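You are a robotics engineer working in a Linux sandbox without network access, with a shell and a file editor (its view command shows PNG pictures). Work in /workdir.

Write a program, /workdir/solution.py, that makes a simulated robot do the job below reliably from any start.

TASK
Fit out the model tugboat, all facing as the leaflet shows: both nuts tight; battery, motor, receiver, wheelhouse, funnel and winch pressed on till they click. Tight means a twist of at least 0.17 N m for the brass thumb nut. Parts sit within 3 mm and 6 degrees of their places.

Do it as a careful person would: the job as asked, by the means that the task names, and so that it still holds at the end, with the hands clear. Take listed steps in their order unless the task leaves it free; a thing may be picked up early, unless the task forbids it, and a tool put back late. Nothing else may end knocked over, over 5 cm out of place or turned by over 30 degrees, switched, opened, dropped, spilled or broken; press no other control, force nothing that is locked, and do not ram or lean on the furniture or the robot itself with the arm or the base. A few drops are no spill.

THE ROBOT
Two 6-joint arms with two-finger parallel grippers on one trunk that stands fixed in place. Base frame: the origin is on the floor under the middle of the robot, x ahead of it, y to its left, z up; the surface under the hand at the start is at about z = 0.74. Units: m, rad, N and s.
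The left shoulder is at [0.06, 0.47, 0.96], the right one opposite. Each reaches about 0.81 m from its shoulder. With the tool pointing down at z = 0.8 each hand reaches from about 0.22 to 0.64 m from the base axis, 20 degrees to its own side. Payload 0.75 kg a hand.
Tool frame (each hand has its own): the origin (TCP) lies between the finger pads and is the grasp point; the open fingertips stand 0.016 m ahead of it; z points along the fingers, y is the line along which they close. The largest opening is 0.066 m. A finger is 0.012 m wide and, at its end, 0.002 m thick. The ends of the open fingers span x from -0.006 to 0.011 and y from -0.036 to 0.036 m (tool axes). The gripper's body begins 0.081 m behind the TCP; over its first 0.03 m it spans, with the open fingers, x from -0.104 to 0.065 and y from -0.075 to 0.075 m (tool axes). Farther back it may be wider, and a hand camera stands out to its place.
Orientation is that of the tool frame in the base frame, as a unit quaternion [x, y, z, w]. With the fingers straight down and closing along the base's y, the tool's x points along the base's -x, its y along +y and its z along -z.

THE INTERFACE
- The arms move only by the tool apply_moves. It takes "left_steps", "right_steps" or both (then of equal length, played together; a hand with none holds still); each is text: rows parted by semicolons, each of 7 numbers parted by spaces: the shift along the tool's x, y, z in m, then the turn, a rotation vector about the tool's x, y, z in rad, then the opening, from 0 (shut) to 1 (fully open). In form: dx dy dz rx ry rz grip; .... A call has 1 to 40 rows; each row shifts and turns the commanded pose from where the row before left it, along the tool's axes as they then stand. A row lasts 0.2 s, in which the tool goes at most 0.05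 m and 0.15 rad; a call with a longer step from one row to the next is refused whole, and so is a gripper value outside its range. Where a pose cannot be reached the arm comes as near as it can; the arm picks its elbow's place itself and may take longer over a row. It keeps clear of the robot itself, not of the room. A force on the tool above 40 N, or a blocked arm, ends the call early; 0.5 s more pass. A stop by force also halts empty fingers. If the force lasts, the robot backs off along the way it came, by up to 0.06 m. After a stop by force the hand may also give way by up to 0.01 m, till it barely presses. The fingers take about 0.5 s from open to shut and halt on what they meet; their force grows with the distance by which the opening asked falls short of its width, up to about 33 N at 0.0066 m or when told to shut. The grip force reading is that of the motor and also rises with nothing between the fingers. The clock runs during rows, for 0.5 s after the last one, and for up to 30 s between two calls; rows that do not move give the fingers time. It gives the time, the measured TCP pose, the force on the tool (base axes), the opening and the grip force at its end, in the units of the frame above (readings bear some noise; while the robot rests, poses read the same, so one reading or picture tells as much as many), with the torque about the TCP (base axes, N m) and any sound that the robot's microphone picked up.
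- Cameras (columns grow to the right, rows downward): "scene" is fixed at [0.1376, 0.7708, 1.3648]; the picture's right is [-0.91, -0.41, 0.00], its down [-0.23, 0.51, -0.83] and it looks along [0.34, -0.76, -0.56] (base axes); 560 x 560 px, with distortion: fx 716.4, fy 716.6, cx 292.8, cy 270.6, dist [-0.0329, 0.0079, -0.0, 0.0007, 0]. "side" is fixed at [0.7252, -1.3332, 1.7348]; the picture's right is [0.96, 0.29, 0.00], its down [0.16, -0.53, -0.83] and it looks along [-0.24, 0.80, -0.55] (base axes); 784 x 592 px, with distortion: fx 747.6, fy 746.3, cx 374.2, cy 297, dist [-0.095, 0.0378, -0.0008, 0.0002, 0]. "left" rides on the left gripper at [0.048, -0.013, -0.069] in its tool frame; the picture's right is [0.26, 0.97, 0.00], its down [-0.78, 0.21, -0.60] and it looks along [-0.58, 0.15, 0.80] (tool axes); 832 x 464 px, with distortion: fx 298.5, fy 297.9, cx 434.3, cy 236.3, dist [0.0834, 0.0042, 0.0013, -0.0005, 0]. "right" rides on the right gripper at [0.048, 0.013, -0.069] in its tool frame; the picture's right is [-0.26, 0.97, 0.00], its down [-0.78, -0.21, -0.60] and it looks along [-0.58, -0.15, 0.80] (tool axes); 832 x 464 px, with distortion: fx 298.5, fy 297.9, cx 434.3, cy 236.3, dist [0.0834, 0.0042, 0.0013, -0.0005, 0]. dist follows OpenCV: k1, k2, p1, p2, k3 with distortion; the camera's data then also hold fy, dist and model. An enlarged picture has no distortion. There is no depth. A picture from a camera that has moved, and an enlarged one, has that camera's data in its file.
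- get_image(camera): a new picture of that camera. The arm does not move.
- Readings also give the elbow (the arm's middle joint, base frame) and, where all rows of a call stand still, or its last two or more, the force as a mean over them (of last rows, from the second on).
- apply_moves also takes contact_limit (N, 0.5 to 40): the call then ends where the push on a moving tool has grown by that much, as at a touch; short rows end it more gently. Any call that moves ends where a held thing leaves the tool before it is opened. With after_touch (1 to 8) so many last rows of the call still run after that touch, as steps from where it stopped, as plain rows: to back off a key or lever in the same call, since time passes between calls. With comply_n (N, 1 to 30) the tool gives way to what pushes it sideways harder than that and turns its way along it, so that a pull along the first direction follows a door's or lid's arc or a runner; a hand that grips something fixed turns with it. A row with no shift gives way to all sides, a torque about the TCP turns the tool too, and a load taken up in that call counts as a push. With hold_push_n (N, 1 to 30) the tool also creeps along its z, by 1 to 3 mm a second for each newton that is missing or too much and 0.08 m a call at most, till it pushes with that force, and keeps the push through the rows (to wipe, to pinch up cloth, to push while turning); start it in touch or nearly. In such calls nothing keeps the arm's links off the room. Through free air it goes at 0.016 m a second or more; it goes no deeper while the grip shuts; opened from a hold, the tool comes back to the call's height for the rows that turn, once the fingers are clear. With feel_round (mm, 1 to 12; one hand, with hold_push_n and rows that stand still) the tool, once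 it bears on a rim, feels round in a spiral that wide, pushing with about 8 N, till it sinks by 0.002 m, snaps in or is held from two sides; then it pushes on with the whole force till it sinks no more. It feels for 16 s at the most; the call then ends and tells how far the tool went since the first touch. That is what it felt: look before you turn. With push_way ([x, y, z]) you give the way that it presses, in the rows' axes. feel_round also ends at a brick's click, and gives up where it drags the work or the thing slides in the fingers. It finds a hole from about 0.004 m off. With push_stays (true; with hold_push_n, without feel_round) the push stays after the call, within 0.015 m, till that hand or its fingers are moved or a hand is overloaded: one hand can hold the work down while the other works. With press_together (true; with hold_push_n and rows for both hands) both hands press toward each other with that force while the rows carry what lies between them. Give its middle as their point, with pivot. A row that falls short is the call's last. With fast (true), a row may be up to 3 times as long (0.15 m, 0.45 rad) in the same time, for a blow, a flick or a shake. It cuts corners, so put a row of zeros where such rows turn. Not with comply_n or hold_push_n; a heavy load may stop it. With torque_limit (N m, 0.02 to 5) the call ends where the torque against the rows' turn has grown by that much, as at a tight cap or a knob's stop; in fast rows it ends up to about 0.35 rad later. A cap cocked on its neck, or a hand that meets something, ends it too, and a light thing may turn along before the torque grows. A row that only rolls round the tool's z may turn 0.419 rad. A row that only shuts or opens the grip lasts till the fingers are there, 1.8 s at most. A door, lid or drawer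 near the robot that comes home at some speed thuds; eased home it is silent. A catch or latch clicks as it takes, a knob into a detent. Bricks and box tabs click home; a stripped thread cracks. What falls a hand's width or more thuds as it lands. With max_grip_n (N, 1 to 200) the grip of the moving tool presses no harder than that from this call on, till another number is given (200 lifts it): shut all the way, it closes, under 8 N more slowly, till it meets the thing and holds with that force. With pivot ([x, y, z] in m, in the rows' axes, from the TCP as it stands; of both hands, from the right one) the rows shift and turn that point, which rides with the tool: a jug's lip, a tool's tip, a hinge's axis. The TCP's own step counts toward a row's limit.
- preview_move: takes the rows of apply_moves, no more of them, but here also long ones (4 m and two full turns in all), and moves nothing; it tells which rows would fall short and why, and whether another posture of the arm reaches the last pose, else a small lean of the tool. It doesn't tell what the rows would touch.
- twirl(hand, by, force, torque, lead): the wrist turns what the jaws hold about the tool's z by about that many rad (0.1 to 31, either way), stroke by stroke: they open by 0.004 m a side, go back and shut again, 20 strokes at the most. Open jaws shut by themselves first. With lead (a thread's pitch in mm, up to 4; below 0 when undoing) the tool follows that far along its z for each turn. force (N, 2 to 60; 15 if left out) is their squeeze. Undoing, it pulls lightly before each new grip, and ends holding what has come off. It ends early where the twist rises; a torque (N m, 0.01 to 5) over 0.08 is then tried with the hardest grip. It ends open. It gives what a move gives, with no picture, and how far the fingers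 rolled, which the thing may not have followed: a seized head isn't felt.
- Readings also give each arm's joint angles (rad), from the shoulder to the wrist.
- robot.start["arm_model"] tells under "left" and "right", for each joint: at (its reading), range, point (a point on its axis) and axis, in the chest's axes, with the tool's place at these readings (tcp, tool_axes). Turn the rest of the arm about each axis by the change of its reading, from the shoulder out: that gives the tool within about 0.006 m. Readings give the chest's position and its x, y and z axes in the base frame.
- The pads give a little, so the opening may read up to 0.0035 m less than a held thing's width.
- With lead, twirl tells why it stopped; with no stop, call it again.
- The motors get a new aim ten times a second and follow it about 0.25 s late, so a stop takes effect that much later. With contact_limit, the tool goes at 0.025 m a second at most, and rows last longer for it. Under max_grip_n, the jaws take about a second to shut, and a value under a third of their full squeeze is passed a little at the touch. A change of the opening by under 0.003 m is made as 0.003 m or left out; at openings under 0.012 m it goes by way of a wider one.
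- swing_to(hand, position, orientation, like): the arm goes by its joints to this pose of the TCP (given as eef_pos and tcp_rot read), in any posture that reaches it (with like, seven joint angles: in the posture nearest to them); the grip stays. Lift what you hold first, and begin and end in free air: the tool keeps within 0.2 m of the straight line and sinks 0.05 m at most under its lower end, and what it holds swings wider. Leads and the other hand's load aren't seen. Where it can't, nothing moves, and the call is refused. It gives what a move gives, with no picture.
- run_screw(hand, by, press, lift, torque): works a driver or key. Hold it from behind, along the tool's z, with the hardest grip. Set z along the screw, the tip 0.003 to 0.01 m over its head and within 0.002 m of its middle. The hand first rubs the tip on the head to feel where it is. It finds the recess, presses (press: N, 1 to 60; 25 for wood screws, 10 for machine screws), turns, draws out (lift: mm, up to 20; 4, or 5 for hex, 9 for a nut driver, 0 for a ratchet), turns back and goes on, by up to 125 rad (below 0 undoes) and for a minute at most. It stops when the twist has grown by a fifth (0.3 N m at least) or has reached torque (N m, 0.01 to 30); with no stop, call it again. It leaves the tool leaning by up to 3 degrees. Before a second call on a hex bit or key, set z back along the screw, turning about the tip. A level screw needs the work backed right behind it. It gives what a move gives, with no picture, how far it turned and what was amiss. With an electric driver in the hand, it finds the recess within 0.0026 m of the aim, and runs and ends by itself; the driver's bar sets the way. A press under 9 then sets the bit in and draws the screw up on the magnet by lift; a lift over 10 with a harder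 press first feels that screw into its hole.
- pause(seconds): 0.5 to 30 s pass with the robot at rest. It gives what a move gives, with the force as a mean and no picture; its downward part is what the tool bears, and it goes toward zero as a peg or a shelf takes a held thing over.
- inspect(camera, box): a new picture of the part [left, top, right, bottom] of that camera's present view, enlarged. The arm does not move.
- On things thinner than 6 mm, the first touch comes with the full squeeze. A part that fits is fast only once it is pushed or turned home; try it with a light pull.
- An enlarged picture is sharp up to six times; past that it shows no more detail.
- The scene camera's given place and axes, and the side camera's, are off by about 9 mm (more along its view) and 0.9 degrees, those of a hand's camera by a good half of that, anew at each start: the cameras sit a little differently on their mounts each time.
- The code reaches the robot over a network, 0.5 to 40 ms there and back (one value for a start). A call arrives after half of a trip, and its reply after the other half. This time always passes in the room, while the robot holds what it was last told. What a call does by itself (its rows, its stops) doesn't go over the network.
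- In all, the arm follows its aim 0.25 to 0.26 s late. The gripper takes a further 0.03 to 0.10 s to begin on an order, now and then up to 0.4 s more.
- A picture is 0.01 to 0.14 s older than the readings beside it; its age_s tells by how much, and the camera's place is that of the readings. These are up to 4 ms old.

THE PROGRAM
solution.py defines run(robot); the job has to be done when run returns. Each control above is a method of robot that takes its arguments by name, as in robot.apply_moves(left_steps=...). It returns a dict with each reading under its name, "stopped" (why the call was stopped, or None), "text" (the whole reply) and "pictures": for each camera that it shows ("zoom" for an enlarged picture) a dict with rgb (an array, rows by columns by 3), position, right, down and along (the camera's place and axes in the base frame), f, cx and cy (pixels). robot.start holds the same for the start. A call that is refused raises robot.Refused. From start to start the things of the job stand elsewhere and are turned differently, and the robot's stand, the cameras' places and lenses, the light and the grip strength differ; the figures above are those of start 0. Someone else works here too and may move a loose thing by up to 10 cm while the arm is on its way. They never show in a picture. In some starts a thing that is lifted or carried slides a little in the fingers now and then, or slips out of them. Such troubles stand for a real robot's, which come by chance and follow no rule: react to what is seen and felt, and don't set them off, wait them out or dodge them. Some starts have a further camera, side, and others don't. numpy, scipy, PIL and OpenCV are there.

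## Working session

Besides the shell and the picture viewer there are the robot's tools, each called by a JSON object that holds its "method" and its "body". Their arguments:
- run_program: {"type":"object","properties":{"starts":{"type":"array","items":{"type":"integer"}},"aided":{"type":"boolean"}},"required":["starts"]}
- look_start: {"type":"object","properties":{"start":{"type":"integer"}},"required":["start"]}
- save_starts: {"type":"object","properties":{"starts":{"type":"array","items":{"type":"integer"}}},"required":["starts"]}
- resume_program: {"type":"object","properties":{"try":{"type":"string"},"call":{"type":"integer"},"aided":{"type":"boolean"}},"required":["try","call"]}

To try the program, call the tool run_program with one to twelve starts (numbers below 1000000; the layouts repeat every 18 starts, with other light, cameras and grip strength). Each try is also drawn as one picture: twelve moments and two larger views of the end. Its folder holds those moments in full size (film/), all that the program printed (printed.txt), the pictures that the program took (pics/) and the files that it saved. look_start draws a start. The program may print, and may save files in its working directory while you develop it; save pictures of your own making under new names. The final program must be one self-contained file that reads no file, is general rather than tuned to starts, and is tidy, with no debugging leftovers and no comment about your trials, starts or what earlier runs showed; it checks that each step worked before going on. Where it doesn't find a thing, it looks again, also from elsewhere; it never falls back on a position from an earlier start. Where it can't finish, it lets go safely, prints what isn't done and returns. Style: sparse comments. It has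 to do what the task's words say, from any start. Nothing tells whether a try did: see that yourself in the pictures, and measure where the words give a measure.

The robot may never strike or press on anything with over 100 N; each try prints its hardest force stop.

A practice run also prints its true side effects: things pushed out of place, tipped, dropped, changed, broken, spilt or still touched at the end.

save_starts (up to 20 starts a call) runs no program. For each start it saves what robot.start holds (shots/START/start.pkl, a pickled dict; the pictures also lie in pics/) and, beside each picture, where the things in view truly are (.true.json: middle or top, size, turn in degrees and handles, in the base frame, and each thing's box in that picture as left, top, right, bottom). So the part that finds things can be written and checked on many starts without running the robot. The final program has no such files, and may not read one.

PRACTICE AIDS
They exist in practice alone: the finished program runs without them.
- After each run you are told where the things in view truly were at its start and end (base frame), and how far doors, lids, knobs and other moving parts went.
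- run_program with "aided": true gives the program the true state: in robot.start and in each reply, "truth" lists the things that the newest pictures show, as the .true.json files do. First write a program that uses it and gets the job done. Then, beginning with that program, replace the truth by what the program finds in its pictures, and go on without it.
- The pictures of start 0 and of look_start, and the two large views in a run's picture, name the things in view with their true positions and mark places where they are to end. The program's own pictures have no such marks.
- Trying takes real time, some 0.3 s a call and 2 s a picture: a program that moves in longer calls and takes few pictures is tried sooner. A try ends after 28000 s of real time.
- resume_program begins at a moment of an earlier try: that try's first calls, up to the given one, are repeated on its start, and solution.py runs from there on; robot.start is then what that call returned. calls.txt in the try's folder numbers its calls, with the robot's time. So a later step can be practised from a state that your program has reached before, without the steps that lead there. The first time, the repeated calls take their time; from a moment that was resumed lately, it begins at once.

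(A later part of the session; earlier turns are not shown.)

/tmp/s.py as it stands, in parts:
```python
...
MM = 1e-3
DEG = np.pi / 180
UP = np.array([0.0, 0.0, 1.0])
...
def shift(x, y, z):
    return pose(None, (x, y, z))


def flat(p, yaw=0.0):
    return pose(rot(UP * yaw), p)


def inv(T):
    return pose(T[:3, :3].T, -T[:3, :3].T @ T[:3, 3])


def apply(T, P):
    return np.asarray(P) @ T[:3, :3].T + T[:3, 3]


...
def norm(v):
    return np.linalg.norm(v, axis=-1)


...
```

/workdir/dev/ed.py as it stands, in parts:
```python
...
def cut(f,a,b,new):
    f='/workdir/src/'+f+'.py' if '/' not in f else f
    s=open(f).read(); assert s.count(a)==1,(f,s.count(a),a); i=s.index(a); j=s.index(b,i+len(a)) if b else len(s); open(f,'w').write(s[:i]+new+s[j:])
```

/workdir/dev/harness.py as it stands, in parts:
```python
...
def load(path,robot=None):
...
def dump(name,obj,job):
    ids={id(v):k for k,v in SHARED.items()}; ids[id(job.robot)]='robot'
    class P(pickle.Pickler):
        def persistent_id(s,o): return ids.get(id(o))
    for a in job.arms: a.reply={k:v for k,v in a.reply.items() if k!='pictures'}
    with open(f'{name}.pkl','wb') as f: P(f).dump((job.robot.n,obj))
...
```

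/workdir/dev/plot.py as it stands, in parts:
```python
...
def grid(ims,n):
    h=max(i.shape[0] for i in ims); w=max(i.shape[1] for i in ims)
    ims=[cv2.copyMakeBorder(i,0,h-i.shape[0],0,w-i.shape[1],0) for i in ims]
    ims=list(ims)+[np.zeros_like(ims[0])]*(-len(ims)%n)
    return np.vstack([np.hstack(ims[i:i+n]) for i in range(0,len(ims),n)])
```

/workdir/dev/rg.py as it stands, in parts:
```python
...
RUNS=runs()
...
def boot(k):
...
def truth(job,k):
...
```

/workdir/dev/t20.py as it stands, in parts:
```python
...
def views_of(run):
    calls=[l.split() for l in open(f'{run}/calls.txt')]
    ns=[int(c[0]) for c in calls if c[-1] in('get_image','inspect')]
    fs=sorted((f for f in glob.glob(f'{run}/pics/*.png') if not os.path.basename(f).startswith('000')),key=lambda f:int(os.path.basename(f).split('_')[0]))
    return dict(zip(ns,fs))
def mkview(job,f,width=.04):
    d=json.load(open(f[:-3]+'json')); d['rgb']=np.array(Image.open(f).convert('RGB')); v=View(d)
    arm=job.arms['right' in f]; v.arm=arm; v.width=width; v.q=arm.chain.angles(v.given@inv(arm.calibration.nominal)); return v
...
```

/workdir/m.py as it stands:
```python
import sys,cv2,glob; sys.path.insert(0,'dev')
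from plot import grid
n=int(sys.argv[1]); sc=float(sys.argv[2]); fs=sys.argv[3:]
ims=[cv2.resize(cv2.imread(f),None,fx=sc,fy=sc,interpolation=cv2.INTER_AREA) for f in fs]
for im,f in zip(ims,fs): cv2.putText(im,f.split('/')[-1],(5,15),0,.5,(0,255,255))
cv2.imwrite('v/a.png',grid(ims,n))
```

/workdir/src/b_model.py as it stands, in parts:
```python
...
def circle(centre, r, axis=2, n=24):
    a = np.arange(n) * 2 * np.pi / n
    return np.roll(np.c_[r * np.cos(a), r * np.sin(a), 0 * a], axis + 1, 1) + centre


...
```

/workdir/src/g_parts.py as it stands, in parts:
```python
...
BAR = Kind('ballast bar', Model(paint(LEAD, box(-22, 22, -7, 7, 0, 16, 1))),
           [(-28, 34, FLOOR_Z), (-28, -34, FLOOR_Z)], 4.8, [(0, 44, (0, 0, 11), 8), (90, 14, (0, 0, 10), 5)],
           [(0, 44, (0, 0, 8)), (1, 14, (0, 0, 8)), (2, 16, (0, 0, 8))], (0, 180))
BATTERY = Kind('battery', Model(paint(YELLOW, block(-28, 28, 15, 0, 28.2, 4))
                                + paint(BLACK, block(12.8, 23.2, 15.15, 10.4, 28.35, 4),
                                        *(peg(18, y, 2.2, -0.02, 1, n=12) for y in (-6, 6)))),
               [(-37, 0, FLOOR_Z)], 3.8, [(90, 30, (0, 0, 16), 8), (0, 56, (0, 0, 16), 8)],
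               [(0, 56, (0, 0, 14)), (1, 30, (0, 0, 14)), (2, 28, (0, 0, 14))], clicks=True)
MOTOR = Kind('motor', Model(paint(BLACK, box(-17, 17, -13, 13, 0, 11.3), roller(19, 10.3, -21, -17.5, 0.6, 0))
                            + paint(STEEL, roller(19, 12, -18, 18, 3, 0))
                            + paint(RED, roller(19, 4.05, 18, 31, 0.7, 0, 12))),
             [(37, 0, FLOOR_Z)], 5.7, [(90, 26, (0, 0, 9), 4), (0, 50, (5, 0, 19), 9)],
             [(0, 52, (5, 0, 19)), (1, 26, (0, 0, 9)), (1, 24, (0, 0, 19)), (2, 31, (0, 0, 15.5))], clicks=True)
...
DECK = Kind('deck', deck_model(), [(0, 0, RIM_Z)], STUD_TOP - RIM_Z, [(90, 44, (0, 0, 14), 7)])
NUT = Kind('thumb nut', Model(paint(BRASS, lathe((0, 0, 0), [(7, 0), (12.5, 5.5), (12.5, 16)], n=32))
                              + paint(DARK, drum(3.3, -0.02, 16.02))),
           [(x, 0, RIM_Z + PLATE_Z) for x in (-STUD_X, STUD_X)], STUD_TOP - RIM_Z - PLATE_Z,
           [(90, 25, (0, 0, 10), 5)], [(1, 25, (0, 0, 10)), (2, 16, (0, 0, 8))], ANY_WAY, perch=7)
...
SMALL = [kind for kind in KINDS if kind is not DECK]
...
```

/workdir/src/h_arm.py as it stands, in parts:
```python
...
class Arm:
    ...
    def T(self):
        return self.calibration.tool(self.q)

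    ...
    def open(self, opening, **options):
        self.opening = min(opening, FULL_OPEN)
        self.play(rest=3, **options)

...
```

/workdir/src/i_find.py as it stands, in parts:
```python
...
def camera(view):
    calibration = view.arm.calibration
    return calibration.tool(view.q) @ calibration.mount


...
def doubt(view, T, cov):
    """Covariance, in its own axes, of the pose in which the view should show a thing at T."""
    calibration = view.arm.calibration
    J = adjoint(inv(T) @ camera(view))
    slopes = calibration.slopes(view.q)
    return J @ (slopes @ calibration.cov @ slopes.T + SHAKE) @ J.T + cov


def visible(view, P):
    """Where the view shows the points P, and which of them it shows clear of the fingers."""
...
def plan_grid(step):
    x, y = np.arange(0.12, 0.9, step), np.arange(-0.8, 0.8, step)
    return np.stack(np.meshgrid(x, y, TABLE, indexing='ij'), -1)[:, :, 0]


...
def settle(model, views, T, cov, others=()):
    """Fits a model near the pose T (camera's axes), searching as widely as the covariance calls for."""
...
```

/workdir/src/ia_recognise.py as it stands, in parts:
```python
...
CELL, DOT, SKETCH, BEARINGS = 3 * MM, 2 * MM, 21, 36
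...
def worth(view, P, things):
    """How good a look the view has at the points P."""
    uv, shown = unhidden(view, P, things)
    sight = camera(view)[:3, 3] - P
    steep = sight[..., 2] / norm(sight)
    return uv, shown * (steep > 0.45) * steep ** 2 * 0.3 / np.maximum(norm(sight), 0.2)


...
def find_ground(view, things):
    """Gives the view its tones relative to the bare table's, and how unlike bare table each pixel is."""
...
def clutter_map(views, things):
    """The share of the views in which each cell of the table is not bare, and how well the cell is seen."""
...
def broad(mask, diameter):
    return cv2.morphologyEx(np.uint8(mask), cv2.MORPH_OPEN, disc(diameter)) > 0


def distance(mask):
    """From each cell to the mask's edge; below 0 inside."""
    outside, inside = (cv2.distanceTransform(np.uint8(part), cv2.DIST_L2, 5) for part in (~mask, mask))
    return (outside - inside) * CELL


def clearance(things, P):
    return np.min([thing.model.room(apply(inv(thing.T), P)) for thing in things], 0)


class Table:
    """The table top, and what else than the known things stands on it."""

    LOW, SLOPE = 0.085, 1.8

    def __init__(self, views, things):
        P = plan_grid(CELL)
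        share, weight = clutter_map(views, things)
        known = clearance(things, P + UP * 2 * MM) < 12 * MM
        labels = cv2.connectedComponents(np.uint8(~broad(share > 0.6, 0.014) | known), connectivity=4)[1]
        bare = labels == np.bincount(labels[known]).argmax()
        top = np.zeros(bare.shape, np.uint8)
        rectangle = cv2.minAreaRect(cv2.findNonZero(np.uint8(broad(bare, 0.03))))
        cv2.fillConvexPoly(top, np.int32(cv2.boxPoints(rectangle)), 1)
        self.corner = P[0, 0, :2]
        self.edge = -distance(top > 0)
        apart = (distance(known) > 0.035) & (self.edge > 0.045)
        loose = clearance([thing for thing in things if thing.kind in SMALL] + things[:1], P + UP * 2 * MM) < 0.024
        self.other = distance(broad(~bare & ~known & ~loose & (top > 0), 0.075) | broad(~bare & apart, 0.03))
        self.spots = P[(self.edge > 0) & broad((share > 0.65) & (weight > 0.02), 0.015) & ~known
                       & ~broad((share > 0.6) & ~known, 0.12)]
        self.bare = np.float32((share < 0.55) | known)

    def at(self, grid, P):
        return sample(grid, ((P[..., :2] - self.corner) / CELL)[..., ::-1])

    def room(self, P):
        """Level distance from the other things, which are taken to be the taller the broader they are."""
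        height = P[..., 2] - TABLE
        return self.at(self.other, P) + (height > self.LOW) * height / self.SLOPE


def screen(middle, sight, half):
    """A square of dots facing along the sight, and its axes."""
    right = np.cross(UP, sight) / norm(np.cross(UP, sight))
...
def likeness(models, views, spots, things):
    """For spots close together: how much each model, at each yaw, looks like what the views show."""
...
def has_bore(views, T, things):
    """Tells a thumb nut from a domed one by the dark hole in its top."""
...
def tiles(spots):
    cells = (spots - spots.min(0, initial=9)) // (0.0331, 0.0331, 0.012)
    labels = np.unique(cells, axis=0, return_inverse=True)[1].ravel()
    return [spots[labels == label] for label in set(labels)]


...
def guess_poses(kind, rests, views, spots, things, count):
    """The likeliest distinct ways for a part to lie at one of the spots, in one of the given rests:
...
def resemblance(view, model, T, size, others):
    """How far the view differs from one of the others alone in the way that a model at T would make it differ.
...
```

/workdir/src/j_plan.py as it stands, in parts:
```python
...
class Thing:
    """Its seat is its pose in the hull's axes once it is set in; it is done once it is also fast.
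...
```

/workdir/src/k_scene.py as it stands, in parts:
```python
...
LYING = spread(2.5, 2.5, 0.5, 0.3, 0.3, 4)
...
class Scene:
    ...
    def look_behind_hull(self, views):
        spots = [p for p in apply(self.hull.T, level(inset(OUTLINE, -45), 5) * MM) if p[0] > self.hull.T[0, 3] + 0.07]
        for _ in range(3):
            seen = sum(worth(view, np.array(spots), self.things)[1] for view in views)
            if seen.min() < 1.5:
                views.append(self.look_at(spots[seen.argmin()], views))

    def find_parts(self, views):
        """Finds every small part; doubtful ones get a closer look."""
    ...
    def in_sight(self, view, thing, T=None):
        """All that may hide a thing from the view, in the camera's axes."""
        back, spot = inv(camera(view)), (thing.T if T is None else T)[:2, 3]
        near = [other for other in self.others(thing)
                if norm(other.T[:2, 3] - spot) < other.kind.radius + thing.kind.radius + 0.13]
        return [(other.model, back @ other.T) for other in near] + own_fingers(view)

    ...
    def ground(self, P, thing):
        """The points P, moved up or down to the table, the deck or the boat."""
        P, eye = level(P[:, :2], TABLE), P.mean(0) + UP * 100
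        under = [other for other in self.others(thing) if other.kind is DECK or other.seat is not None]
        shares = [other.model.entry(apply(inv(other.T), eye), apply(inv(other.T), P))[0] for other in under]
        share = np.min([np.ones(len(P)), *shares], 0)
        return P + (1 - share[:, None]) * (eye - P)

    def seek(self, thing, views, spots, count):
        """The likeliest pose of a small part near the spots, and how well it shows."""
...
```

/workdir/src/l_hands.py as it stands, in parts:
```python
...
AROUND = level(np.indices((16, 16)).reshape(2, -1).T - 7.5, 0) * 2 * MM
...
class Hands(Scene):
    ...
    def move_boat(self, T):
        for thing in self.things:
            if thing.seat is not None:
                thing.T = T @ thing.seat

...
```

```bash
cd /workdir/dev; python3 - <<'EOF'
from rg import *
run='/workdir/runs/048_start106'; V=views_of(run); ns=[n for n in V if n>=215]; print(ns)
job,views=boot(106); lib.log=lambda *a:0; job.find_parts(views); lib.log=print
L,off=truth(job,106)
job.move_boat(off@flat((0.378,-0.023,.74),-91*DEG)@shift(.0044,0,0)); job.deck.T=off@flat((.252,.018,.74),89*DEG)@shift(.0044,0,0)
for t in job.things:
    if t.kind in (BAR,BATTERY): t.seat=t.kind.seats[0]
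job.move_boat(job.hull.T)
m=[t for t in job.things if t.kind is MOTOR][0]
vs=[mkview(job,V[n],.066) for n in ns[:26]]
others=job.others(m)
for v in vs: find_ground(v,others)
P=plan_grid(CELL); share,seen=clutter_map(vs,others)
boat = clearance([job.hull, job.deck], P + UP * 2 * MM) < 0.02
odd = (share > 0.55) & (seen > 0.02) & (clearance(others, P + UP * 2 * MM) > 4 * MM)
sought=(job.table.edge > 0) & (job.table.other > 0); spots=P[(boat | broad(odd, 0.009)) & sought]
tm=[t for t in L if t.kind is MOTOR][0]; print(len(spots),norm(spots[:,:2]-tm.T[:2,3]).min())
g=guess_poses(MOTOR,[0],vs,job.ground(spots,m),others,14)
print([np.round(T[:3,3],2) for _,T in g])
print(job.seek(m,vs,spots,14))
print(job.seek(m,vs,tm.middle+AROUND,14))
for group in tiles(job.ground(tm.middle+AROUND,m)): print(likeness([k.model for k in SMALL],vs,group,others).max((0,2)).round(2))
EOF
cd /workdir; python3 m.py 2 0.7 runs/048_start106/pics/{256,259}_left.png $(ls runs/048_start106/pics/*_left.png | sed -n '/\/2[6-9]/p' | sed -n '7,8p')
```

```text
[215, 217, 219, 222, 224, 226, 228, 230, 232, 234, 236, 238, 240, 242, 245, 247, 249, 251, 253, 255, 257, 259, 261, 263, 265, 267, 269, 272, 274, 276, 278, 280, 282, 284, 286, 288, 290, 292, 295, 297, 299, 301, 303, 305, 307, 309, 311, 313, 315, 317, 319, 322, 324, 326, 328, 330, 332, 334, 336, 338, 340, 342, 345, 347, 349, 351, 353, 355, 357, 359, 361, 363]
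12874 0.0010094499524546969
[array([0.27, 0.24, 0.74]), array([0.37, 0.02, 0.81]), array([0.37, 0.02, 0.81]), array([0.41, 0.13, 0.74]), array([0.27, 0.24, 0.74]), array([0.43, 0.07, 0.75]), array([ 0.44, -0.01,  0.75]), array([ 0.33, -0.11,  0.81]), array([0.44, 0.02, 0.75]), array([ 0.33, -0.12,  0.79]), array([ 0.33, -0.12,  0.8 ]), array([ 0.33, -0.11,  0.81]), array([0.37, 0.03, 0.81]), array([ 0.41, -0.16,  0.81])]
seek motor 0.82/0 0.51/0 0.47/6 0.45/4 0.43/13
(np.float64(0.8211044777154308), array([[ 0.99731575,  0.07322065, -0.00019868,  0.27431627],
       [-0.07322063,  0.99731576,  0.00011147,  0.24082348],
       [ 0.0002063 , -0.00009662,  0.99999997,  0.74006233],
       [ 0.        ,  0.        ,  0.        ,  1.        ]]))
seek motor 0.82/0 0.49/0 0.00/0
(np.float64(0.8174035606835018), array([[ 0.9947882 ,  0.1019629 ,  0.00003826,  0.27420241],
       [-0.1019629 ,  0.9947882 ,  0.00007983,  0.24100446],
       [-0.00002992, -0.00008331,  1.        ,  0.74005203],
       [ 0.        ,  0.        ,  0.        ,  1.        ]]))
[0.29 0.14 0.49 0.15 0.18 0.09 0.16 0.11 0.21]
```

View /workdir/v/a.png

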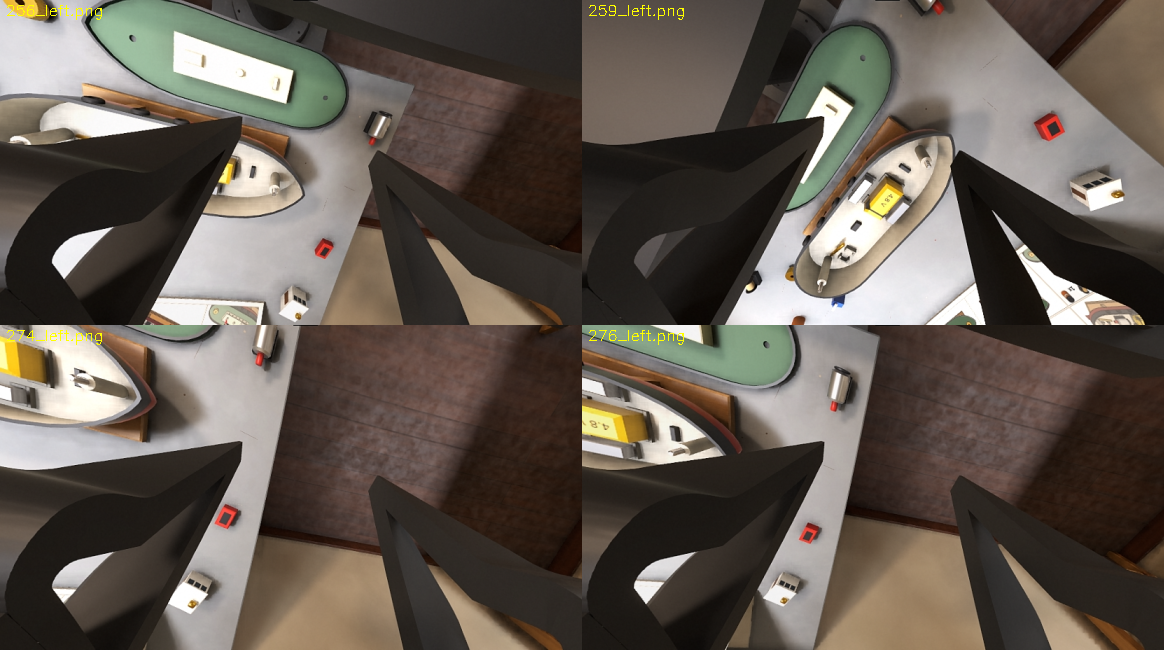

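```bash
cd /workdir/dev; pkill -f rg.py; sleep 1; pkill -f rg.py; cat > e1.py <<'EOF'
from ed import *
cut('ia_recognise','class Table:','    def at(self, grid, P):','''class Table:
    """The table top, and what else than the known things stands on it."""

    LOW, SLOPE = 0.085, 1.8

    def __init__(self, views, things):
        P = plan_grid(CELL)
        share, weight = clutter_map(views, things)
        known = clearance(things, P + UP * 2 * MM) < 12 * MM
        labels = cv2.connectedComponents(np.uint8(~broad(share > 0.6, 0.014) | known), connectivity=4)[1]
        bare = labels == np.bincount(labels[known]).argmax()
        top = np.zeros(bare.shape, np.uint8)
        rectangle = cv2.minAreaRect(cv2.findNonZero(np.uint8(broad(bare, 0.03))))
        cv2.fillConvexPoly(top, np.int32(cv2.boxPoints(rectangle)), 1)
        self.corner, self.edge, self.taken = P[0, 0, :2], -distance(top > 0), ~bare & (top > 0)
        self.open = (self.edge > 0) & (distance(bare) < 0.07)
        self.spots = P[self.open & broad((share > 0.65) & (weight > 0.02), 0.015) & ~known]
        self.bare = np.float32(bare & (share < 0.55) | known)
        self.to_known, self.to_loose = np.full((2, *bare.shape), np.inf)
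        for thing in things:
            self.account_for(thing)

    def account_for(self, thing):
        """What was seen where this thing is no longer counts as something else."""
        away = clearance([thing], plan_grid(CELL) + UP * 2 * MM)
        self.to_known = np.minimum(self.to_known, away)
        if thing.kind is not DECK:
            self.to_loose = np.minimum(self.to_loose, away)
        known = self.to_known < 12 * MM
        apart = (distance(known) > 0.035) & (self.edge > 0.045)
        wide = broad(self.taken & ~known & (self.to_loose > 0.024), 0.075)
        self.other = distance(wide | broad(self.taken & apart, 0.03))

''')
EOF
cat ed.py; python3 e1.py; grep -n "def room" -B1 -A22 ../src/b_model.py; cat > rs.py <<'EOF'
from rg import *
ks=[int(a) for a in sys.argv[1:]] if sys.argv[1] not in('a','b') else sorted(RUNS,reverse=True)['ab'.index(sys.argv[1])::2]
lib.log=lambda *a:0
for k in ks:
    t0=time.time(); job,views=boot(k)
    for v in views: find_ground(v,job.things)
    job.look_behind_hull(views); table=Table(views,job.things); L,off=truth(job,k); G=[]; t1=time.time()
    groups=tiles(table.spots)
    for group in groups:
        score=likeness([kind.model for kind in SMALL],views,group,job.things)
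        for j,kind in enumerate(SMALL):
            spot,yaw=np.unravel_index(score[:,j].argmax(),score[:,j].shape)
            if score[spot,j,yaw]>.2: G.append((score[spot,j,yaw],j,flat(group[spot],yaw*2*np.pi/BEARINGS)))
    t2=time.time()
    pickle.dump(dict(G=G,table={a:b for a,b in table.__dict__.items()},L=[(t.kind.name,t.T) for t in L]),open(f'/workdir/v/rg/G{k}.pkl','wb'))
    print(k,len(groups),round(t1-t0),round(t2-t1),flush=True)
EOF
(python3 rs.py a > /tmp/rs_a.txt 2>&1 &) ; (python3 rs.py b > /tmp/rs_b.txt 2>&1 &); sleep 150; cat /tmp/rs_?.txt
```

```text
def sub(f,a,b):
    f='/workdir/src/'+f+'.py' if '/' not in f else f
    s=open(f).read(); assert s.count(a)==1,(f,s.count(a),a); open(f,'w').write(s.replace(a,b))
def cut(f,a,b,new):
    f='/workdir/src/'+f+'.py' if '/' not in f else f
    s=open(f).read(); assert s.count(a)==1,(f,s.count(a),a); i=s.index(a); j=s.index(b,i+len(a)) if b else len(s); open(f,'w').write(s[:i]+new+s[j:])
125-
126:    def room(self, P):
127-        corner, grid = self.relief
128-        cell = np.clip(np.round((P - corner) / MM).astype(int), 0, np.array(grid.shape) - 1)
129-        return grid[cell[..., 0], cell[..., 1], cell[..., 2]]
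130-
131-
132-# ---------------------------------------------------------------- pictures
133-
134-class View:
135-    def __init__(self, picture):
136-        self.rgb = np.ascontiguousarray(picture['rgb'])
137-        self.size = np.array(self.rgb.shape[1::-1])
138-        self.focal = np.array([picture['f'], picture.get('fy', picture['f'])])
139-        self.centre = np.array([picture['cx'], picture['cy']]) - 0.5
140-        self.dist = np.array(picture.get('dist', np.zeros(5)), float)
141-        axes = np.array([picture['right'], picture['down'], picture['along']]).T
142-        self.given = pose(Rotation.from_matrix(axes).as_matrix(), picture['position'])
143-
144-    def project(self, X):
145-        z = np.maximum(X[..., 2], 1e-3)
146-        x, y = np.clip(X[..., 0] / z, -3, 3), np.clip(X[..., 1] / z, -3, 3)
147-        k1, k2, p1, p2, k3 = self.dist
148-        r = x * x + y * y
107 368 18 60
96 387 5 60
106 308 6 49
94 410 18 65
```

```bash
cd /workdir/dev; cat > ra.py <<'EOF'
from harness import *
def cands(k,w=.15):
    D=pickle.load(open(f'/workdir/v/rg/G{k}.pkl','rb')); t=Table.__new__(Table); t.__dict__=D['table']; found=[]
    inner=distance(~t.taken&(t.edge>0)); G=[]
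    for s,j,T in D['G']:
        kind=SMALL[j]; ring=T[:3,3]+circle(0,kind.radius+18*MM); on=t.at(t.edge,ring)>0
        G.append(dict(raw=s,kind=kind,T=T,bare=t.at(t.bare,ring).mean(),bare2=t.at(t.bare,ring)[on].mean() if on.any() else 0,deep=float(t.at(inner,T[None,:3,3])[0]),k=k))
    for g in sorted(G,key=lambda g:-(g['raw']-w*(1-g['bare']))):
        g['score']=g['raw']-w*(1-g['bare'])
        if g['score']>.2 and all(norm((g['T']-f['T'])[:2,3])>.7*(g['kind'].radius+f['kind'].radius)+4*MM for f in found): found.append(g)
    for g in found:
        d=[(norm((T-g['T'])[:2,3]),n) for n,T in D['L']]; g['near']=min(d)[1] if min(d)[0]<.015 else ''; g['true']=g['near']==g['kind'].name
    return found,D['L']
if __name__=='__main__':
    ks=sorted(int(f.split('G')[-1][:-4]) for f in glob.glob('/workdir/v/rg/G*.pkl')); A=[]
    for k in ks:
        f,L=cands(k); A+=f
        for kind in SMALL:
            n=sum(g['true'] for g in f if g['kind'] is kind)
            if n<len(kind.seats): print(k,'missing',kind.name,n,sum(nm==kind.name for nm,_ in L),[(g['kind'].name,round(g['score'],2)) for g in f if g['near']==kind.name])
    fm2=lambda g:'%d:%.2f/b%.1f/d%.0f%s'%(g['k'],g['score'],g['bare'],g['deep']*1e3,'('+g['near'][:3]+')' if g['near'] and not g['true'] else '')
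    for kind in SMALL:
        print(kind.name); print('  T',' '.join(fm2(g) for g in sorted((g for g in A if g['kind'] is kind and g['true']),key=lambda g:g['score'])[:7]))
        print('  F',' '.join(fm2(g) for g in sorted((g for g in A if g['kind'] is kind and not g['true']),key=lambda g:-g['score'])[:7]))
    print('deepest true',' '.join(fm2(g) for g in sorted((g for g in A if g['true']),key=lambda g:-g['deep'])[:8]))
    print('least bare true',' '.join(fm2(g) for g in sorted((g for g in A if g['true']),key=lambda g:g['bare'])[:8]))
EOF
sleep 570; cat /tmp/rs_?.txt | wc -l
```

```text
20
```

```bash
cd /workdir/dev; sleep 540; cat /tmp/rs_?.txt | wc -l; python3 ra.py
```

```text
34
ballast bar
  T 49:0.34/b0.0/d48 91:0.37/b0.5/d27 34:0.38/b0.3/d28 37:0.39/b0.6/d22 55:0.40/b0.7/d22 79:0.44/b0.7/d25 38:0.44/b0.4/d24
  F 38:0.39/b0.7/d3 49:0.38/b0.4/d16 40:0.38/b0.9/d3 92:0.36/b0.8/d3 93:0.36/b0.6/d3 58:0.35/b0.8/d3 75:0.35/b0.7/d3
battery
  T 107:0.62/b0.0/d59 94:0.65/b0.1/d45 106:0.65/b0.3/d37 78:0.65/b0.3/d37 96:0.66/b0.3/d38 49:0.66/b0.4/d42 41:0.67/b0.4/d28
  F 79:0.44/b0.1/d24 79:0.44/b0.4/d24 94:0.44/b0.3/d37 66:0.44/b0.3/d33 79:0.44/b0.3/d23 59:0.44/b0.3/d33 79:0.43/b0.3/d22
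motor
  T 106:0.34/b0.1/d38 58:0.44/b0.5/d36 96:0.45/b0.5/d32 107:0.45/b0.1/d39 78:0.45/b0.7/d30 51:0.46/b0.4/d28 81:0.46/b0.8/d26
  F 34:0.28/b0.9/d3 48:0.25/b0.5/d26 94:0.25/b0.5/d28 78:0.24/b0.5/d28 59:0.24/b0.6/d24 35:0.24/b0.6/d23 49:0.23/b0.5/d27
servo
  T 58:0.51/b0.2/d26 51:0.52/b0.4/d23 106:0.52/b0.7/d19 90:0.53/b0.5/d26 49:0.53/b0.8/d20 80:0.53/b0.8/d17 67:0.55/b0.8/d21
  F 51:0.22/b0.9/d9 58:0.20/b0.5/d15
receiver
  T 106:0.60/b0.5/d29 49:0.61/b0.0/d40 96:0.64/b0.1/d36 79:0.66/b0.5/d29 51:0.68/b0.6/d26 69:0.69/b0.6/d28 58:0.69/b0.7/d26
  F 106:0.36/b0.4/d28 34:0.35/b0.3/d28 83:0.35/b0.8/d3 36:0.34/b0.8/d3 81:0.34/b0.2/d29 106:0.34/b0.5/d9 55:0.34/b0.4/d28
thumb nut
  T 54:0.43/b0.7/d21 34:0.46/b0.7/d20 75:0.49/b1.0/d20 36:0.50/b1.0/d20 41:0.51/b0.8/d21 90:0.51/b0.8/d19 59:0.52/b0.9/d19
  F 35:0.76/b0.9/d22 40:0.76/b1.0/d20 78:0.76/b1.0/d21 94:0.75/b1.0/d21 79:0.75/b0.9/d23(oth) 82:0.74/b1.0/d21 67:0.74/b1.0/d21
wheelhouse
  T 34:0.40/b0.5/d33 69:0.41/b0.2/d32 86:0.43/b0.8/d32 81:0.43/b0.4/d32 96:0.44/b0.0/d41 51:0.44/b0.2/d41 78:0.44/b0.0/d45
  F 94:0.26/b0.0/d59 58:0.23/b0.4/d39 90:0.23/b0.5/d41 55:0.22/b0.5/d34 36:0.21/b0.5/d33
funnel
  T 41:0.52/b0.7/d23 37:0.52/b0.8/d22 59:0.53/b0.8/d22 69:0.54/b0.0/d28 55:0.55/b0.9/d24 91:0.56/b0.9/d21 35:0.57/b0.9/d22
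  F 54:0.34/b0.7/d3 67:0.33/b0.7/d3 107:0.32/b0.6/d3 49:0.31/b0.7/d3 67:0.23/b0.2/d19 66:0.22/b0.7/d4 79:0.22/b0.1/d30
winch
  T 81:0.54/b0.2/d30 80:0.55/b0.6/d23 75:0.56/b0.6/d23 93:0.58/b0.6/d22 49:0.59/b0.8/d22 41:0.60/b0.8/d24 54:0.60/b0.8/d26
  F 37:0.29/b0.2/d24 37:0.29/b0.3/d25 51:0.28/b0.4/d3 51:0.28/b0.3/d23 107:0.27/b0.3/d24 106:0.26/b0.8/d3 69:0.25/b0.2/d26
deepest true 107:0.62/b0.0/d59 49:0.34/b0.0/d48 94:0.65/b0.1/d45 78:0.44/b0.0/d45 38:0.70/b0.4/d43 49:0.66/b0.4/d42 51:0.44/b0.2/d41 96:0.44/b0.0/d41
least bare true 49:0.61/b0.0/d40 49:0.34/b0.0/d48 56:0.57/b0.0/d36 78:0.44/b0.0/d45 96:0.44/b0.0/d41 107:0.62/b0.0/d59 69:0.54/b0.0/d28 58:0.64/b0.1/d28
```

```bash
cd /workdir/dev; sleep 575; cat /tmp/rs_?.txt | wc -l
```

```text
48
```

```bash
cd /workdir/dev; cat > rq.py <<'EOF'
from rg import *
from ra import cands
def proof(job,kind,T,views,others):
    thing=Thing(kind,T); model=kind.model; out=[]
    for view in sorted(views,key=lambda view:worth(view,apply(T,model.points),others)[1].mean())[-3:][::-1]:
        around=job.in_sight(view,thing,T)
        found=settle(model,[view],inv(camera(view))@T,doubt(view,T,LYING),around)
        out.append((found.support,resemblance(view,model,found.T,kind.size+7*MM,around),norm((camera(view)@found.T-T)[:2,3])))
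    return np.array(out)
if __name__=='__main__':
  ks=sorted(int(f.split('G')[-1][:-4]) for f in glob.glob('/workdir/v/rg/G*.pkl'))['ab'.index(sys.argv[1])::2]; lib.log=lambda *a:0
  for k in ks:
    if os.path.exists(f'/workdir/v/rg/Q{k}.pkl'): continue
    t0=time.time(); job,views=boot(k)
    for v in views: find_ground(v,job.things)
    job.look_behind_hull(views); f,L=cands(k); R=[]
    for kind in SMALL:
        for g in [g for g in f if g['kind'] is kind][:len(kind.seats)+2+(kind is BAR)]:
            g=dict(g,p=proof(job,kind,g['T'],views,job.things),kind=kind.name,bore=kind is NUT and has_bore(views,g['T'],job.things)); R.append(g)
    pickle.dump(R,open(f'/workdir/v/rg/Q{k}.pkl','wb')); print(k,round(time.time()-t0),flush=True)
EOF
while pgrep -f rs.py >/dev/null; do sleep 5; done; python3 ra.py; (python3 rq.py a > /tmp/rq_a.txt 2>&1 &) ; (python3 rq.py b > /tmp/rq_b.txt 2>&1 &)
```

```text
Still running in the background as job /tmp/bash_jobs.1000/99f3cc46f583 (pid 16923).
```

```bash
cd /workdir/dev; cat /tmp/bash_jobs.1000/99f3cc46f583/stdout; pgrep -af "r[sq].py"; cat /tmp/rs_?.txt | wc -l; cat /tmp/rq_?.txt
```

```text
50cat: '/tmp/rq_?.txt': No such file or directory
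```

```bash
tail -n 4 /tmp/rs_a.txt /tmp/rs_b.txt; free -m; top -bn1 | head -12; ls /tmp/bash_jobs.1000/99f3cc46f583; ls /workdir/dev/rq.py
```

```text
==> /tmp/rs_a.txt <==
22 424 21 74
20 347 23 59
18 325 24 66
16 296 25 61

==> /tmp/rs_b.txt <==
21 365 22 65
19 366 22 66
17 329 22 61
15 343 24 70
               total        used        free      shared  buff/cache   available
Mem:            3984        3898          85          13          57          85
Swap:              0           0           0
top - 22:58:14 up 15:49,  0 users,  load average: 6.13, 6.03, 5.20
Tasks: 84 total, 5 running, 78 sleep, 1 d-sleep, 0 stopped, 0 zombie
%Cpu(s):  0.2 us, 71.8 sy,  0.0 ni,  1.3 id, 15.1 wa,  0.0 hi,  2.9 si,  8.7 st 
MiB Mem :   3984.7 total,     86.5 free,   3898.2 used,     55.3 buff/cache     
MiB Swap:      0.0 total,      0.0 free,      0.0 used.     86.5 avail Mem 

  PID USER      PR  NI    VIRT    RES    SHR S  %CPU  %MEM     TIME+ COMMAND
   51 root      20   0       0      0      0 R  82.6   0.0  19:48.60 kswapd0
  441 root      20   0   21964  12680   1912 R  17.3   0.3   9:39.92 python3.13
16720 agent     20   0 2380456   1.9g   1532 D   8.7  47.8  36:08.02 python3.13
16722 agent     20   0 2341964   1.8g    752 R   8.7  46.8  36:08.54 python3.13
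17088 agent     20   0    4976    268    168 R   2.1   0.0   0:00.85 pgrep
pid
stderr
stdout
waiter
/workdir/dev/rq.py
```

```bash
kill -9 16720 16722; kill -- -$(cat /tmp/bash_jobs.1000/99f3cc46f583/pid) 2>/dev/null; sleep 2; pkill -f rq.py; cd /workdir/dev; sed -i "s/^  ks=sorted.*'ab'.index.*/  ks=[int(sys.argv[1])]; lib.log=lambda *a:0/" rq.py; free -m; python3 ra.py; ls ../v/rg/G*.pkl | sed 's/.*G//; s/.pkl//' > /tmp/ks; (cat /tmp/ks | xargs -P2 -n1 python3 rq.py > /tmp/rq.txt 2>&1 &); sleep 60; cat /tmp/rq.txt
```

```text
               total        used        free      shared  buff/cache   available
Mem:            3984         420        3652          13          70        3564
Swap:              0           0           0
ballast bar
  T 49:0.34/b0.0/d48 91:0.37/b0.5/d27 34:0.38/b0.3/d28 19:0.38/b0.7/d27 37:0.39/b0.6/d22 55:0.40/b0.7/d22 22:0.40/b0.6/d28
  F 20:0.40/b0.8/d3 38:0.39/b0.7/d3 49:0.38/b0.4/d16 22:0.38/b0.8/d4 40:0.38/b0.9/d3 92:0.36/b0.8/d3 93:0.36/b0.6/d3
battery
  T 107:0.62/b0.0/d59 17:0.65/b0.2/d42 94:0.65/b0.1/d45 106:0.65/b0.3/d37 23:0.65/b0.5/d29 78:0.65/b0.3/d37 24:0.66/b0.3/d31
  F 79:0.44/b0.1/d24 79:0.44/b0.4/d24 94:0.44/b0.3/d37 66:0.44/b0.3/d33 79:0.44/b0.3/d23 59:0.44/b0.3/d33 79:0.43/b0.3/d22
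motor
  T 106:0.34/b0.1/d38 16:0.39/b0.2/d37 17:0.44/b0.1/d40 58:0.44/b0.5/d36 96:0.45/b0.5/d32 107:0.45/b0.1/d39 78:0.45/b0.7/d30
  F 34:0.28/b0.9/d3 16:0.27/b0.8/d3 48:0.25/b0.5/d26 94:0.25/b0.5/d28 78:0.24/b0.5/d28 59:0.24/b0.6/d24 35:0.24/b0.6/d23
servo
  T 58:0.51/b0.2/d26 51:0.52/b0.4/d23 106:0.52/b0.7/d19 90:0.53/b0.5/d26 25:0.53/b0.3/d24 49:0.53/b0.8/d20 80:0.53/b0.8/d17
  F 51:0.22/b0.9/d9 58:0.20/b0.5/d15
receiver
  T 106:0.60/b0.5/d29 49:0.61/b0.0/d40 96:0.64/b0.1/d36 79:0.66/b0.5/d29 28:0.66/b0.6/d29 25:0.67/b0.5/d26 51:0.68/b0.6/d26
  F 32:0.37/b0.4/d30 106:0.36/b0.4/d28 18:0.35/b0.8/d3 16:0.35/b0.2/d35 34:0.35/b0.3/d28 83:0.35/b0.8/d3 36:0.34/b0.8/d3
thumb nut
  T 54:0.43/b0.7/d21 34:0.46/b0.7/d20 23:0.48/b0.9/d20 75:0.49/b1.0/d20 24:0.49/b0.6/d25 36:0.50/b1.0/d20 22:0.50/b1.0/d20
  F 35:0.76/b0.9/d22 24:0.76/b0.9/d21 40:0.76/b1.0/d20 15:0.76/b0.9/d22 78:0.76/b1.0/d21 23:0.76/b1.0/d22 26:0.75/b0.9/d21(oth)
wheelhouse
  T 29:0.38/b0.5/d33 34:0.40/b0.5/d33 69:0.41/b0.2/d32 16:0.42/b0.4/d35 86:0.43/b0.8/d32 81:0.43/b0.4/d32 96:0.44/b0.0/d41
  F 94:0.26/b0.0/d59 15:0.25/b0.5/d40 17:0.25/b0.5/d39 58:0.23/b0.4/d39 90:0.23/b0.5/d41 55:0.22/b0.5/d34 36:0.21/b0.5/d33
funnel
  T 41:0.52/b0.7/d23 37:0.52/b0.8/d22 59:0.53/b0.8/d22 69:0.54/b0.0/d28 23:0.55/b0.7/d19 55:0.55/b0.9/d24 32:0.56/b0.3/d21
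  F 29:0.37/b0.7/d3 54:0.34/b0.7/d3 27:0.34/b0.8/d3 67:0.33/b0.7/d3 107:0.32/b0.6/d3 49:0.31/b0.7/d3 67:0.23/b0.2/d19
winch
  T 81:0.54/b0.2/d30 80:0.55/b0.6/d23 75:0.56/b0.6/d23 93:0.58/b0.6/d22 25:0.59/b1.0/d21 49:0.59/b0.8/d22 41:0.60/b0.8/d24
  F 17:0.32/b0.7/d4 25:0.29/b0.2/d25 37:0.29/b0.2/d24 37:0.29/b0.3/d25 51:0.28/b0.4/d3 51:0.28/b0.3/d23 107:0.27/b0.3/d24
deepest true 107:0.62/b0.0/d59 49:0.34/b0.0/d48 94:0.65/b0.1/d45 78:0.44/b0.0/d45 38:0.70/b0.4/d43 17:0.65/b0.2/d42 49:0.66/b0.4/d42 51:0.44/b0.2/d41
least bare true 49:0.61/b0.0/d40 49:0.34/b0.0/d48 56:0.57/b0.0/d36 78:0.44/b0.0/d45 96:0.44/b0.0/d41 107:0.62/b0.0/d59 69:0.54/b0.0/d28 58:0.64/b0.1/d28
107 9
106 9
15 9
16 10
17 8
18 8
19 8
20 8
21 8
22 9
23 7
24 7
```

```bash
cd /workdir/dev; sleep 200; pgrep -f rq.py | wc -l; cat > rb.py <<'EOF'
from harness import *
A=[g for f in glob.glob('/workdir/v/rg/Q*.pkl') for g in pickle.load(open(f,'rb'))]
def pr(g,n=2): p=g['p'][:n]; return np.mean(p[:,0]/2+p[:,1])
for name,fn in (('proof2',lambda g:pr(g)),('proof3',lambda g:pr(g,3)),('comb',lambda g:(pr(g,3)+2*g['score'])/2)):
  print('=====',name)
  for kind in SMALL:
    B=[g for g in A if g['kind']==kind.name and (kind is not NUT or g['bore'] or g['true'])]
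    f=lambda g:'%d:%.2f(%.2f)%s'%(g['k'],fn(g),g['score'],'' if kind is not NUT or g['bore'] else '!')
    print(kind.name[:4],'T',' '.join(f(g) for g in sorted((g for g in B if g['true']),key=fn)[:5]),' | F',' '.join(f(g) for g in sorted((g for g in B if not g['true']),key=fn)[::-1][:4]))
EOF
python3 rb.py
```

```text
0
===== proof2
ball T 79:0.66(0.44) 75:0.69(0.46) 27:0.71(0.46) 93:0.71(0.49) 21:0.71(0.50)  | F 81:0.71(0.33) 16:0.68(0.33) 27:0.65(0.31) 16:0.58(0.34)
batt T 28:1.08(0.72) 21:1.09(0.70) 58:1.10(0.69) 82:1.10(0.67) 54:1.12(0.73)  | F 20:0.80(0.39) 24:0.77(0.36) 75:0.75(0.41) 16:0.74(0.39)
moto T 83:0.73(0.46) 16:0.75(0.39) 106:0.77(0.34) 27:0.78(0.46) 34:0.79(0.48)  | F 51:0.53(0.21) 32:0.46(0.22) 35:0.44(0.24) 106:0.44(0.23)
serv T 79:0.91(0.56) 25:0.95(0.53) 34:1.01(0.56) 67:1.01(0.55) 16:1.02(0.58)  | F 58:0.33(0.20) 51:0.26(0.22)
rece T 34:1.08(0.74) 58:1.09(0.69) 81:1.09(0.72) 25:1.10(0.67) 27:1.10(0.74)  | F 56:0.78(0.29) 96:0.75(0.31) 20:0.74(0.31) 21:0.73(0.31)
thum T 75:0.18(0.49) 21:0.23(0.55) 90:0.25(0.51) 54:0.27(0.43) 24:0.30(0.49)  | F 94:0.50(0.27) 107:0.45(0.28)
whee T 29:0.81(0.38) 75:0.84(0.45) 86:0.89(0.43) 21:0.90(0.49) 69:0.91(0.41)  | F 94:0.63(0.26) 58:0.50(0.23) 15:0.49(0.25) 90:0.47(0.23)
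funn T 55:0.66(0.55) 41:0.68(0.52) 59:0.69(0.53) 91:0.70(0.56) 23:0.74(0.55)  | F 54:0.49(0.34) 29:0.48(0.37) 15:0.46(0.20) 66:0.46(0.22)
winc T 81:0.96(0.54) 69:0.96(0.61) 82:0.98(0.65) 25:0.99(0.59) 36:0.99(0.64)  | F 51:0.56(0.28) 58:0.54(0.23) 56:0.54(0.25) 69:0.54(0.25)
===== proof3
ball T 79:0.72(0.44) 28:0.75(0.50) 25:0.76(0.44) 27:0.76(0.46) 75:0.77(0.46)  | F 27:0.61(0.31) 16:0.58(0.34) 69:0.57(0.32) 16:0.55(0.33)
batt T 28:1.09(0.72) 21:1.10(0.70) 106:1.11(0.65) 82:1.11(0.67) 58:1.13(0.69)  | F 37:0.76(0.43) 24:0.75(0.36) 82:0.75(0.42) 75:0.75(0.41)
moto T 27:0.76(0.46) 83:0.80(0.46) 34:0.81(0.48) 16:0.82(0.39) 35:0.83(0.51)  | F 51:0.58(0.21) 35:0.51(0.24) 107:0.45(0.21) 80:0.44(0.23)
serv T 25:0.99(0.53) 83:1.00(0.58) 79:1.00(0.56) 16:1.01(0.58) 106:1.02(0.52)  | F 58:0.35(0.20) 51:0.25(0.22)
rece T 34:1.01(0.74) 106:1.06(0.60) 81:1.09(0.72) 58:1.09(0.69) 27:1.11(0.74)  | F 82:0.79(0.32) 38:0.75(0.31) 20:0.75(0.31) 92:0.73(0.30)
thum T 21:0.47(0.55) 59:0.54(0.52) 75:0.54(0.49) 90:0.61(0.51) 34:0.61(0.46)  | F 94:0.48(0.27) 107:0.45(0.28)
whee T 29:0.81(0.38) 75:0.87(0.45) 21:0.87(0.49) 86:0.89(0.43) 23:0.92(0.46)  | F 94:0.61(0.26) 58:0.48(0.23) 15:0.47(0.25) 90:0.45(0.23)
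funn T 37:0.80(0.52) 55:0.82(0.55) 59:0.86(0.53) 91:0.88(0.56) 41:0.88(0.52)  | F 54:0.48(0.34) 27:0.47(0.34) 15:0.46(0.20) 29:0.44(0.37)
winc T 25:0.98(0.59) 36:0.98(0.64) 69:0.99(0.61) 81:0.99(0.54) 28:1.00(0.62)  | F 25:0.55(0.29) 69:0.55(0.25) 17:0.53(0.26) 80:0.53(0.23)
===== comb
ball T 49:0.76(0.34) 37:0.78(0.39) 91:0.78(0.37) 34:0.80(0.38) 79:0.80(0.44)  | F 16:0.64(0.34) 27:0.61(0.31) 16:0.61(0.33) 69:0.60(0.32)
batt T 106:1.20(0.65) 23:1.22(0.65) 24:1.22(0.66) 107:1.22(0.62) 78:1.23(0.65)  | F 37:0.81(0.43) 82:0.80(0.42) 79:0.80(0.44) 94:0.79(0.44)
moto T 106:0.76(0.34) 16:0.80(0.39) 27:0.84(0.46) 83:0.86(0.46) 58:0.86(0.44)  | F 51:0.50(0.21) 35:0.49(0.24) 48:0.46(0.25) 78:0.46(0.24)
serv T 25:1.03(0.53) 106:1.04(0.52) 79:1.06(0.56) 51:1.07(0.52) 83:1.07(0.58)  | F 58:0.38(0.20) 51:0.34(0.22)
rece T 106:1.13(0.60) 49:1.22(0.61) 28:1.23(0.66) 25:1.23(0.67) 58:1.23(0.69)  | F 82:0.72(0.32) 34:0.69(0.35) 32:0.69(0.37) 38:0.68(0.31)
thum T 54:0.74(0.43) 75:0.76(0.49) 34:0.76(0.46) 21:0.78(0.55) 59:0.78(0.52)  | F 94:0.51(0.27) 107:0.50(0.28)
whee T 29:0.78(0.38) 34:0.87(0.40) 86:0.87(0.43) 69:0.88(0.41) 75:0.89(0.45)  | F 94:0.56(0.26) 15:0.49(0.25) 58:0.47(0.23) 17:0.47(0.25)
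funn T 37:0.92(0.52) 41:0.96(0.52) 59:0.96(0.53) 55:0.96(0.55) 23:1.00(0.55)  | F 29:0.59(0.37) 54:0.58(0.34) 27:0.57(0.34) 107:0.46(0.32)
winc T 81:1.04(0.54) 25:1.08(0.59) 75:1.09(0.56) 80:1.09(0.55) 69:1.10(0.61)  | F 25:0.57(0.29) 37:0.55(0.29) 17:0.53(0.26) 107:0.53(0.27)
```

```bash
cd /workdir; for n in battery receiver "thumb nut" "ballast bar" motor servo wheelhouse funnel winch; do echo -n "$n: "; cat runs/0{38,39,4[0-7]}*/log.txt 2>/dev/null | grep "^seek $n" | sed "s/seek $n //" | awk '{print $1}' | sort -n | head -16 | tr '\n' ' '; echo; done; cd dev; python3 - <<'EOF'
from rg import *
from rq import proof
ims=[]; lib.log=lambda *a:0
for k in (75,90,54):
    g=min((g for g in pickle.load(open(f'../v/rg/Q{k}.pkl','rb')) if g['kind']=='thumb nut' and g['true']),key=lambda g:g['score']); print(k,g['T'][:2,3],g['p'].round(2).tolist())
    job,views=boot(k)
    for v in sorted(views,key=lambda view:worth(view,apply(g['T'],NUT.model.points),job.things)[1].mean())[-3:][::-1]:
        uv=visible(v,g['T'][None,:3,3])[0][0].astype(int); im=cv2.copyMakeBorder(v.rgb[:,:,::-1],50,50,50,50,0)[uv[1]:uv[1]+100,uv[0]:uv[0]+100]; ims.append(cv2.resize(im,None,fx=3,fy=3,interpolation=cv2.INTER_CUBIC))
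cv2.imwrite('../v/a.png',grid(ims,3))
EOF
```

```text
battery: 0.28/90 0.31/0 1.06/90 1.06/90 1.11/0 1.11/90 1.14/0 1.14/180 1.15/90 1.17/180 1.18/0 1.18/180 1.18/90 1.20/0 1.20/90 1.21/0 
receiver: 0.22/0 1.07/0 1.08/90 1.11/180 1.16/0 1.17/0 1.19/0 1.22/0 1.22/0 1.22/0 1.23/0 1.23/180 1.24/0 1.24/0 1.24/0 1.25/0 
thumb nut: 0.38/0 0.62/0 0.72/0 0.72/0 0.83/0 0.92/0 0.93/0 0.96/0 0.98/90 1.02/90 1.08/0 1.09/0 1.11/0 1.12/0 1.12/0 1.13/0 
ballast bar: 0.14/0 0.15/0 0.19/0 0.23/0 0.24/0 0.28/0 0.45/89 0.49/79 0.49/80 0.49/82 0.50/78 0.50/82 0.51/79 0.51/79 0.51/81 0.51/81 
motor: 0.83/0 0.86/0 0.88/0 0.91/0 0.92/0 0.92/0 0.92/0 0.92/0 0.92/0 0.93/0 0.93/0 0.93/0 0.93/0 0.93/0 0.94/0 0.94/0 
servo: 0.13/0 0.78/0 0.87/0 0.90/0 1.01/82 1.02/0 1.03/0 1.05/0 1.06/0 1.06/0 1.06/0 1.07/0 1.08/0 1.08/0 1.08/82 1.10/0 
wheelhouse: 0.26/85 0.95/0 0.99/0 1.02/0 1.03/0 1.03/86 1.04/0 1.05/85 1.06/0 1.06/86 1.07/86 1.08/0 1.08/0 1.08/0 1.09/0 1.09/0 
funnel: 0.00/0 0.32/8 0.44/81 0.54/87 0.84/0 0.98/0 0.99/0 1.01/0 1.02/0 1.03/0 1.03/0 1.03/5 1.05/0 1.06/0 1.06/3 1.09/0 
winch: 0.32/93 0.41/171 0.52/98 0.53/94 0.89/97 0.89/98 0.93/0 0.93/98 0.95/0 0.97/0 0.97/98 0.98/0 0.98/0 0.98/0 0.99/0 0.99/0 
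75 [ 0.324 -0.164] [[0.27, -0.02, 0.0], [0.25, 0.12, 0.0], [0.77, 0.89, 0.0]]
90 [ 0.255 -0.176] [[0.24, 0.02, 0.0], [0.29, 0.22, 0.0], [0.84, 0.91, 0.0]]
54 [ 0.255 -0.176] [[0.32, 0.11, 0.0], [0.29, 0.13, 0.0], [0.86, 0.89, 0.0]]
```

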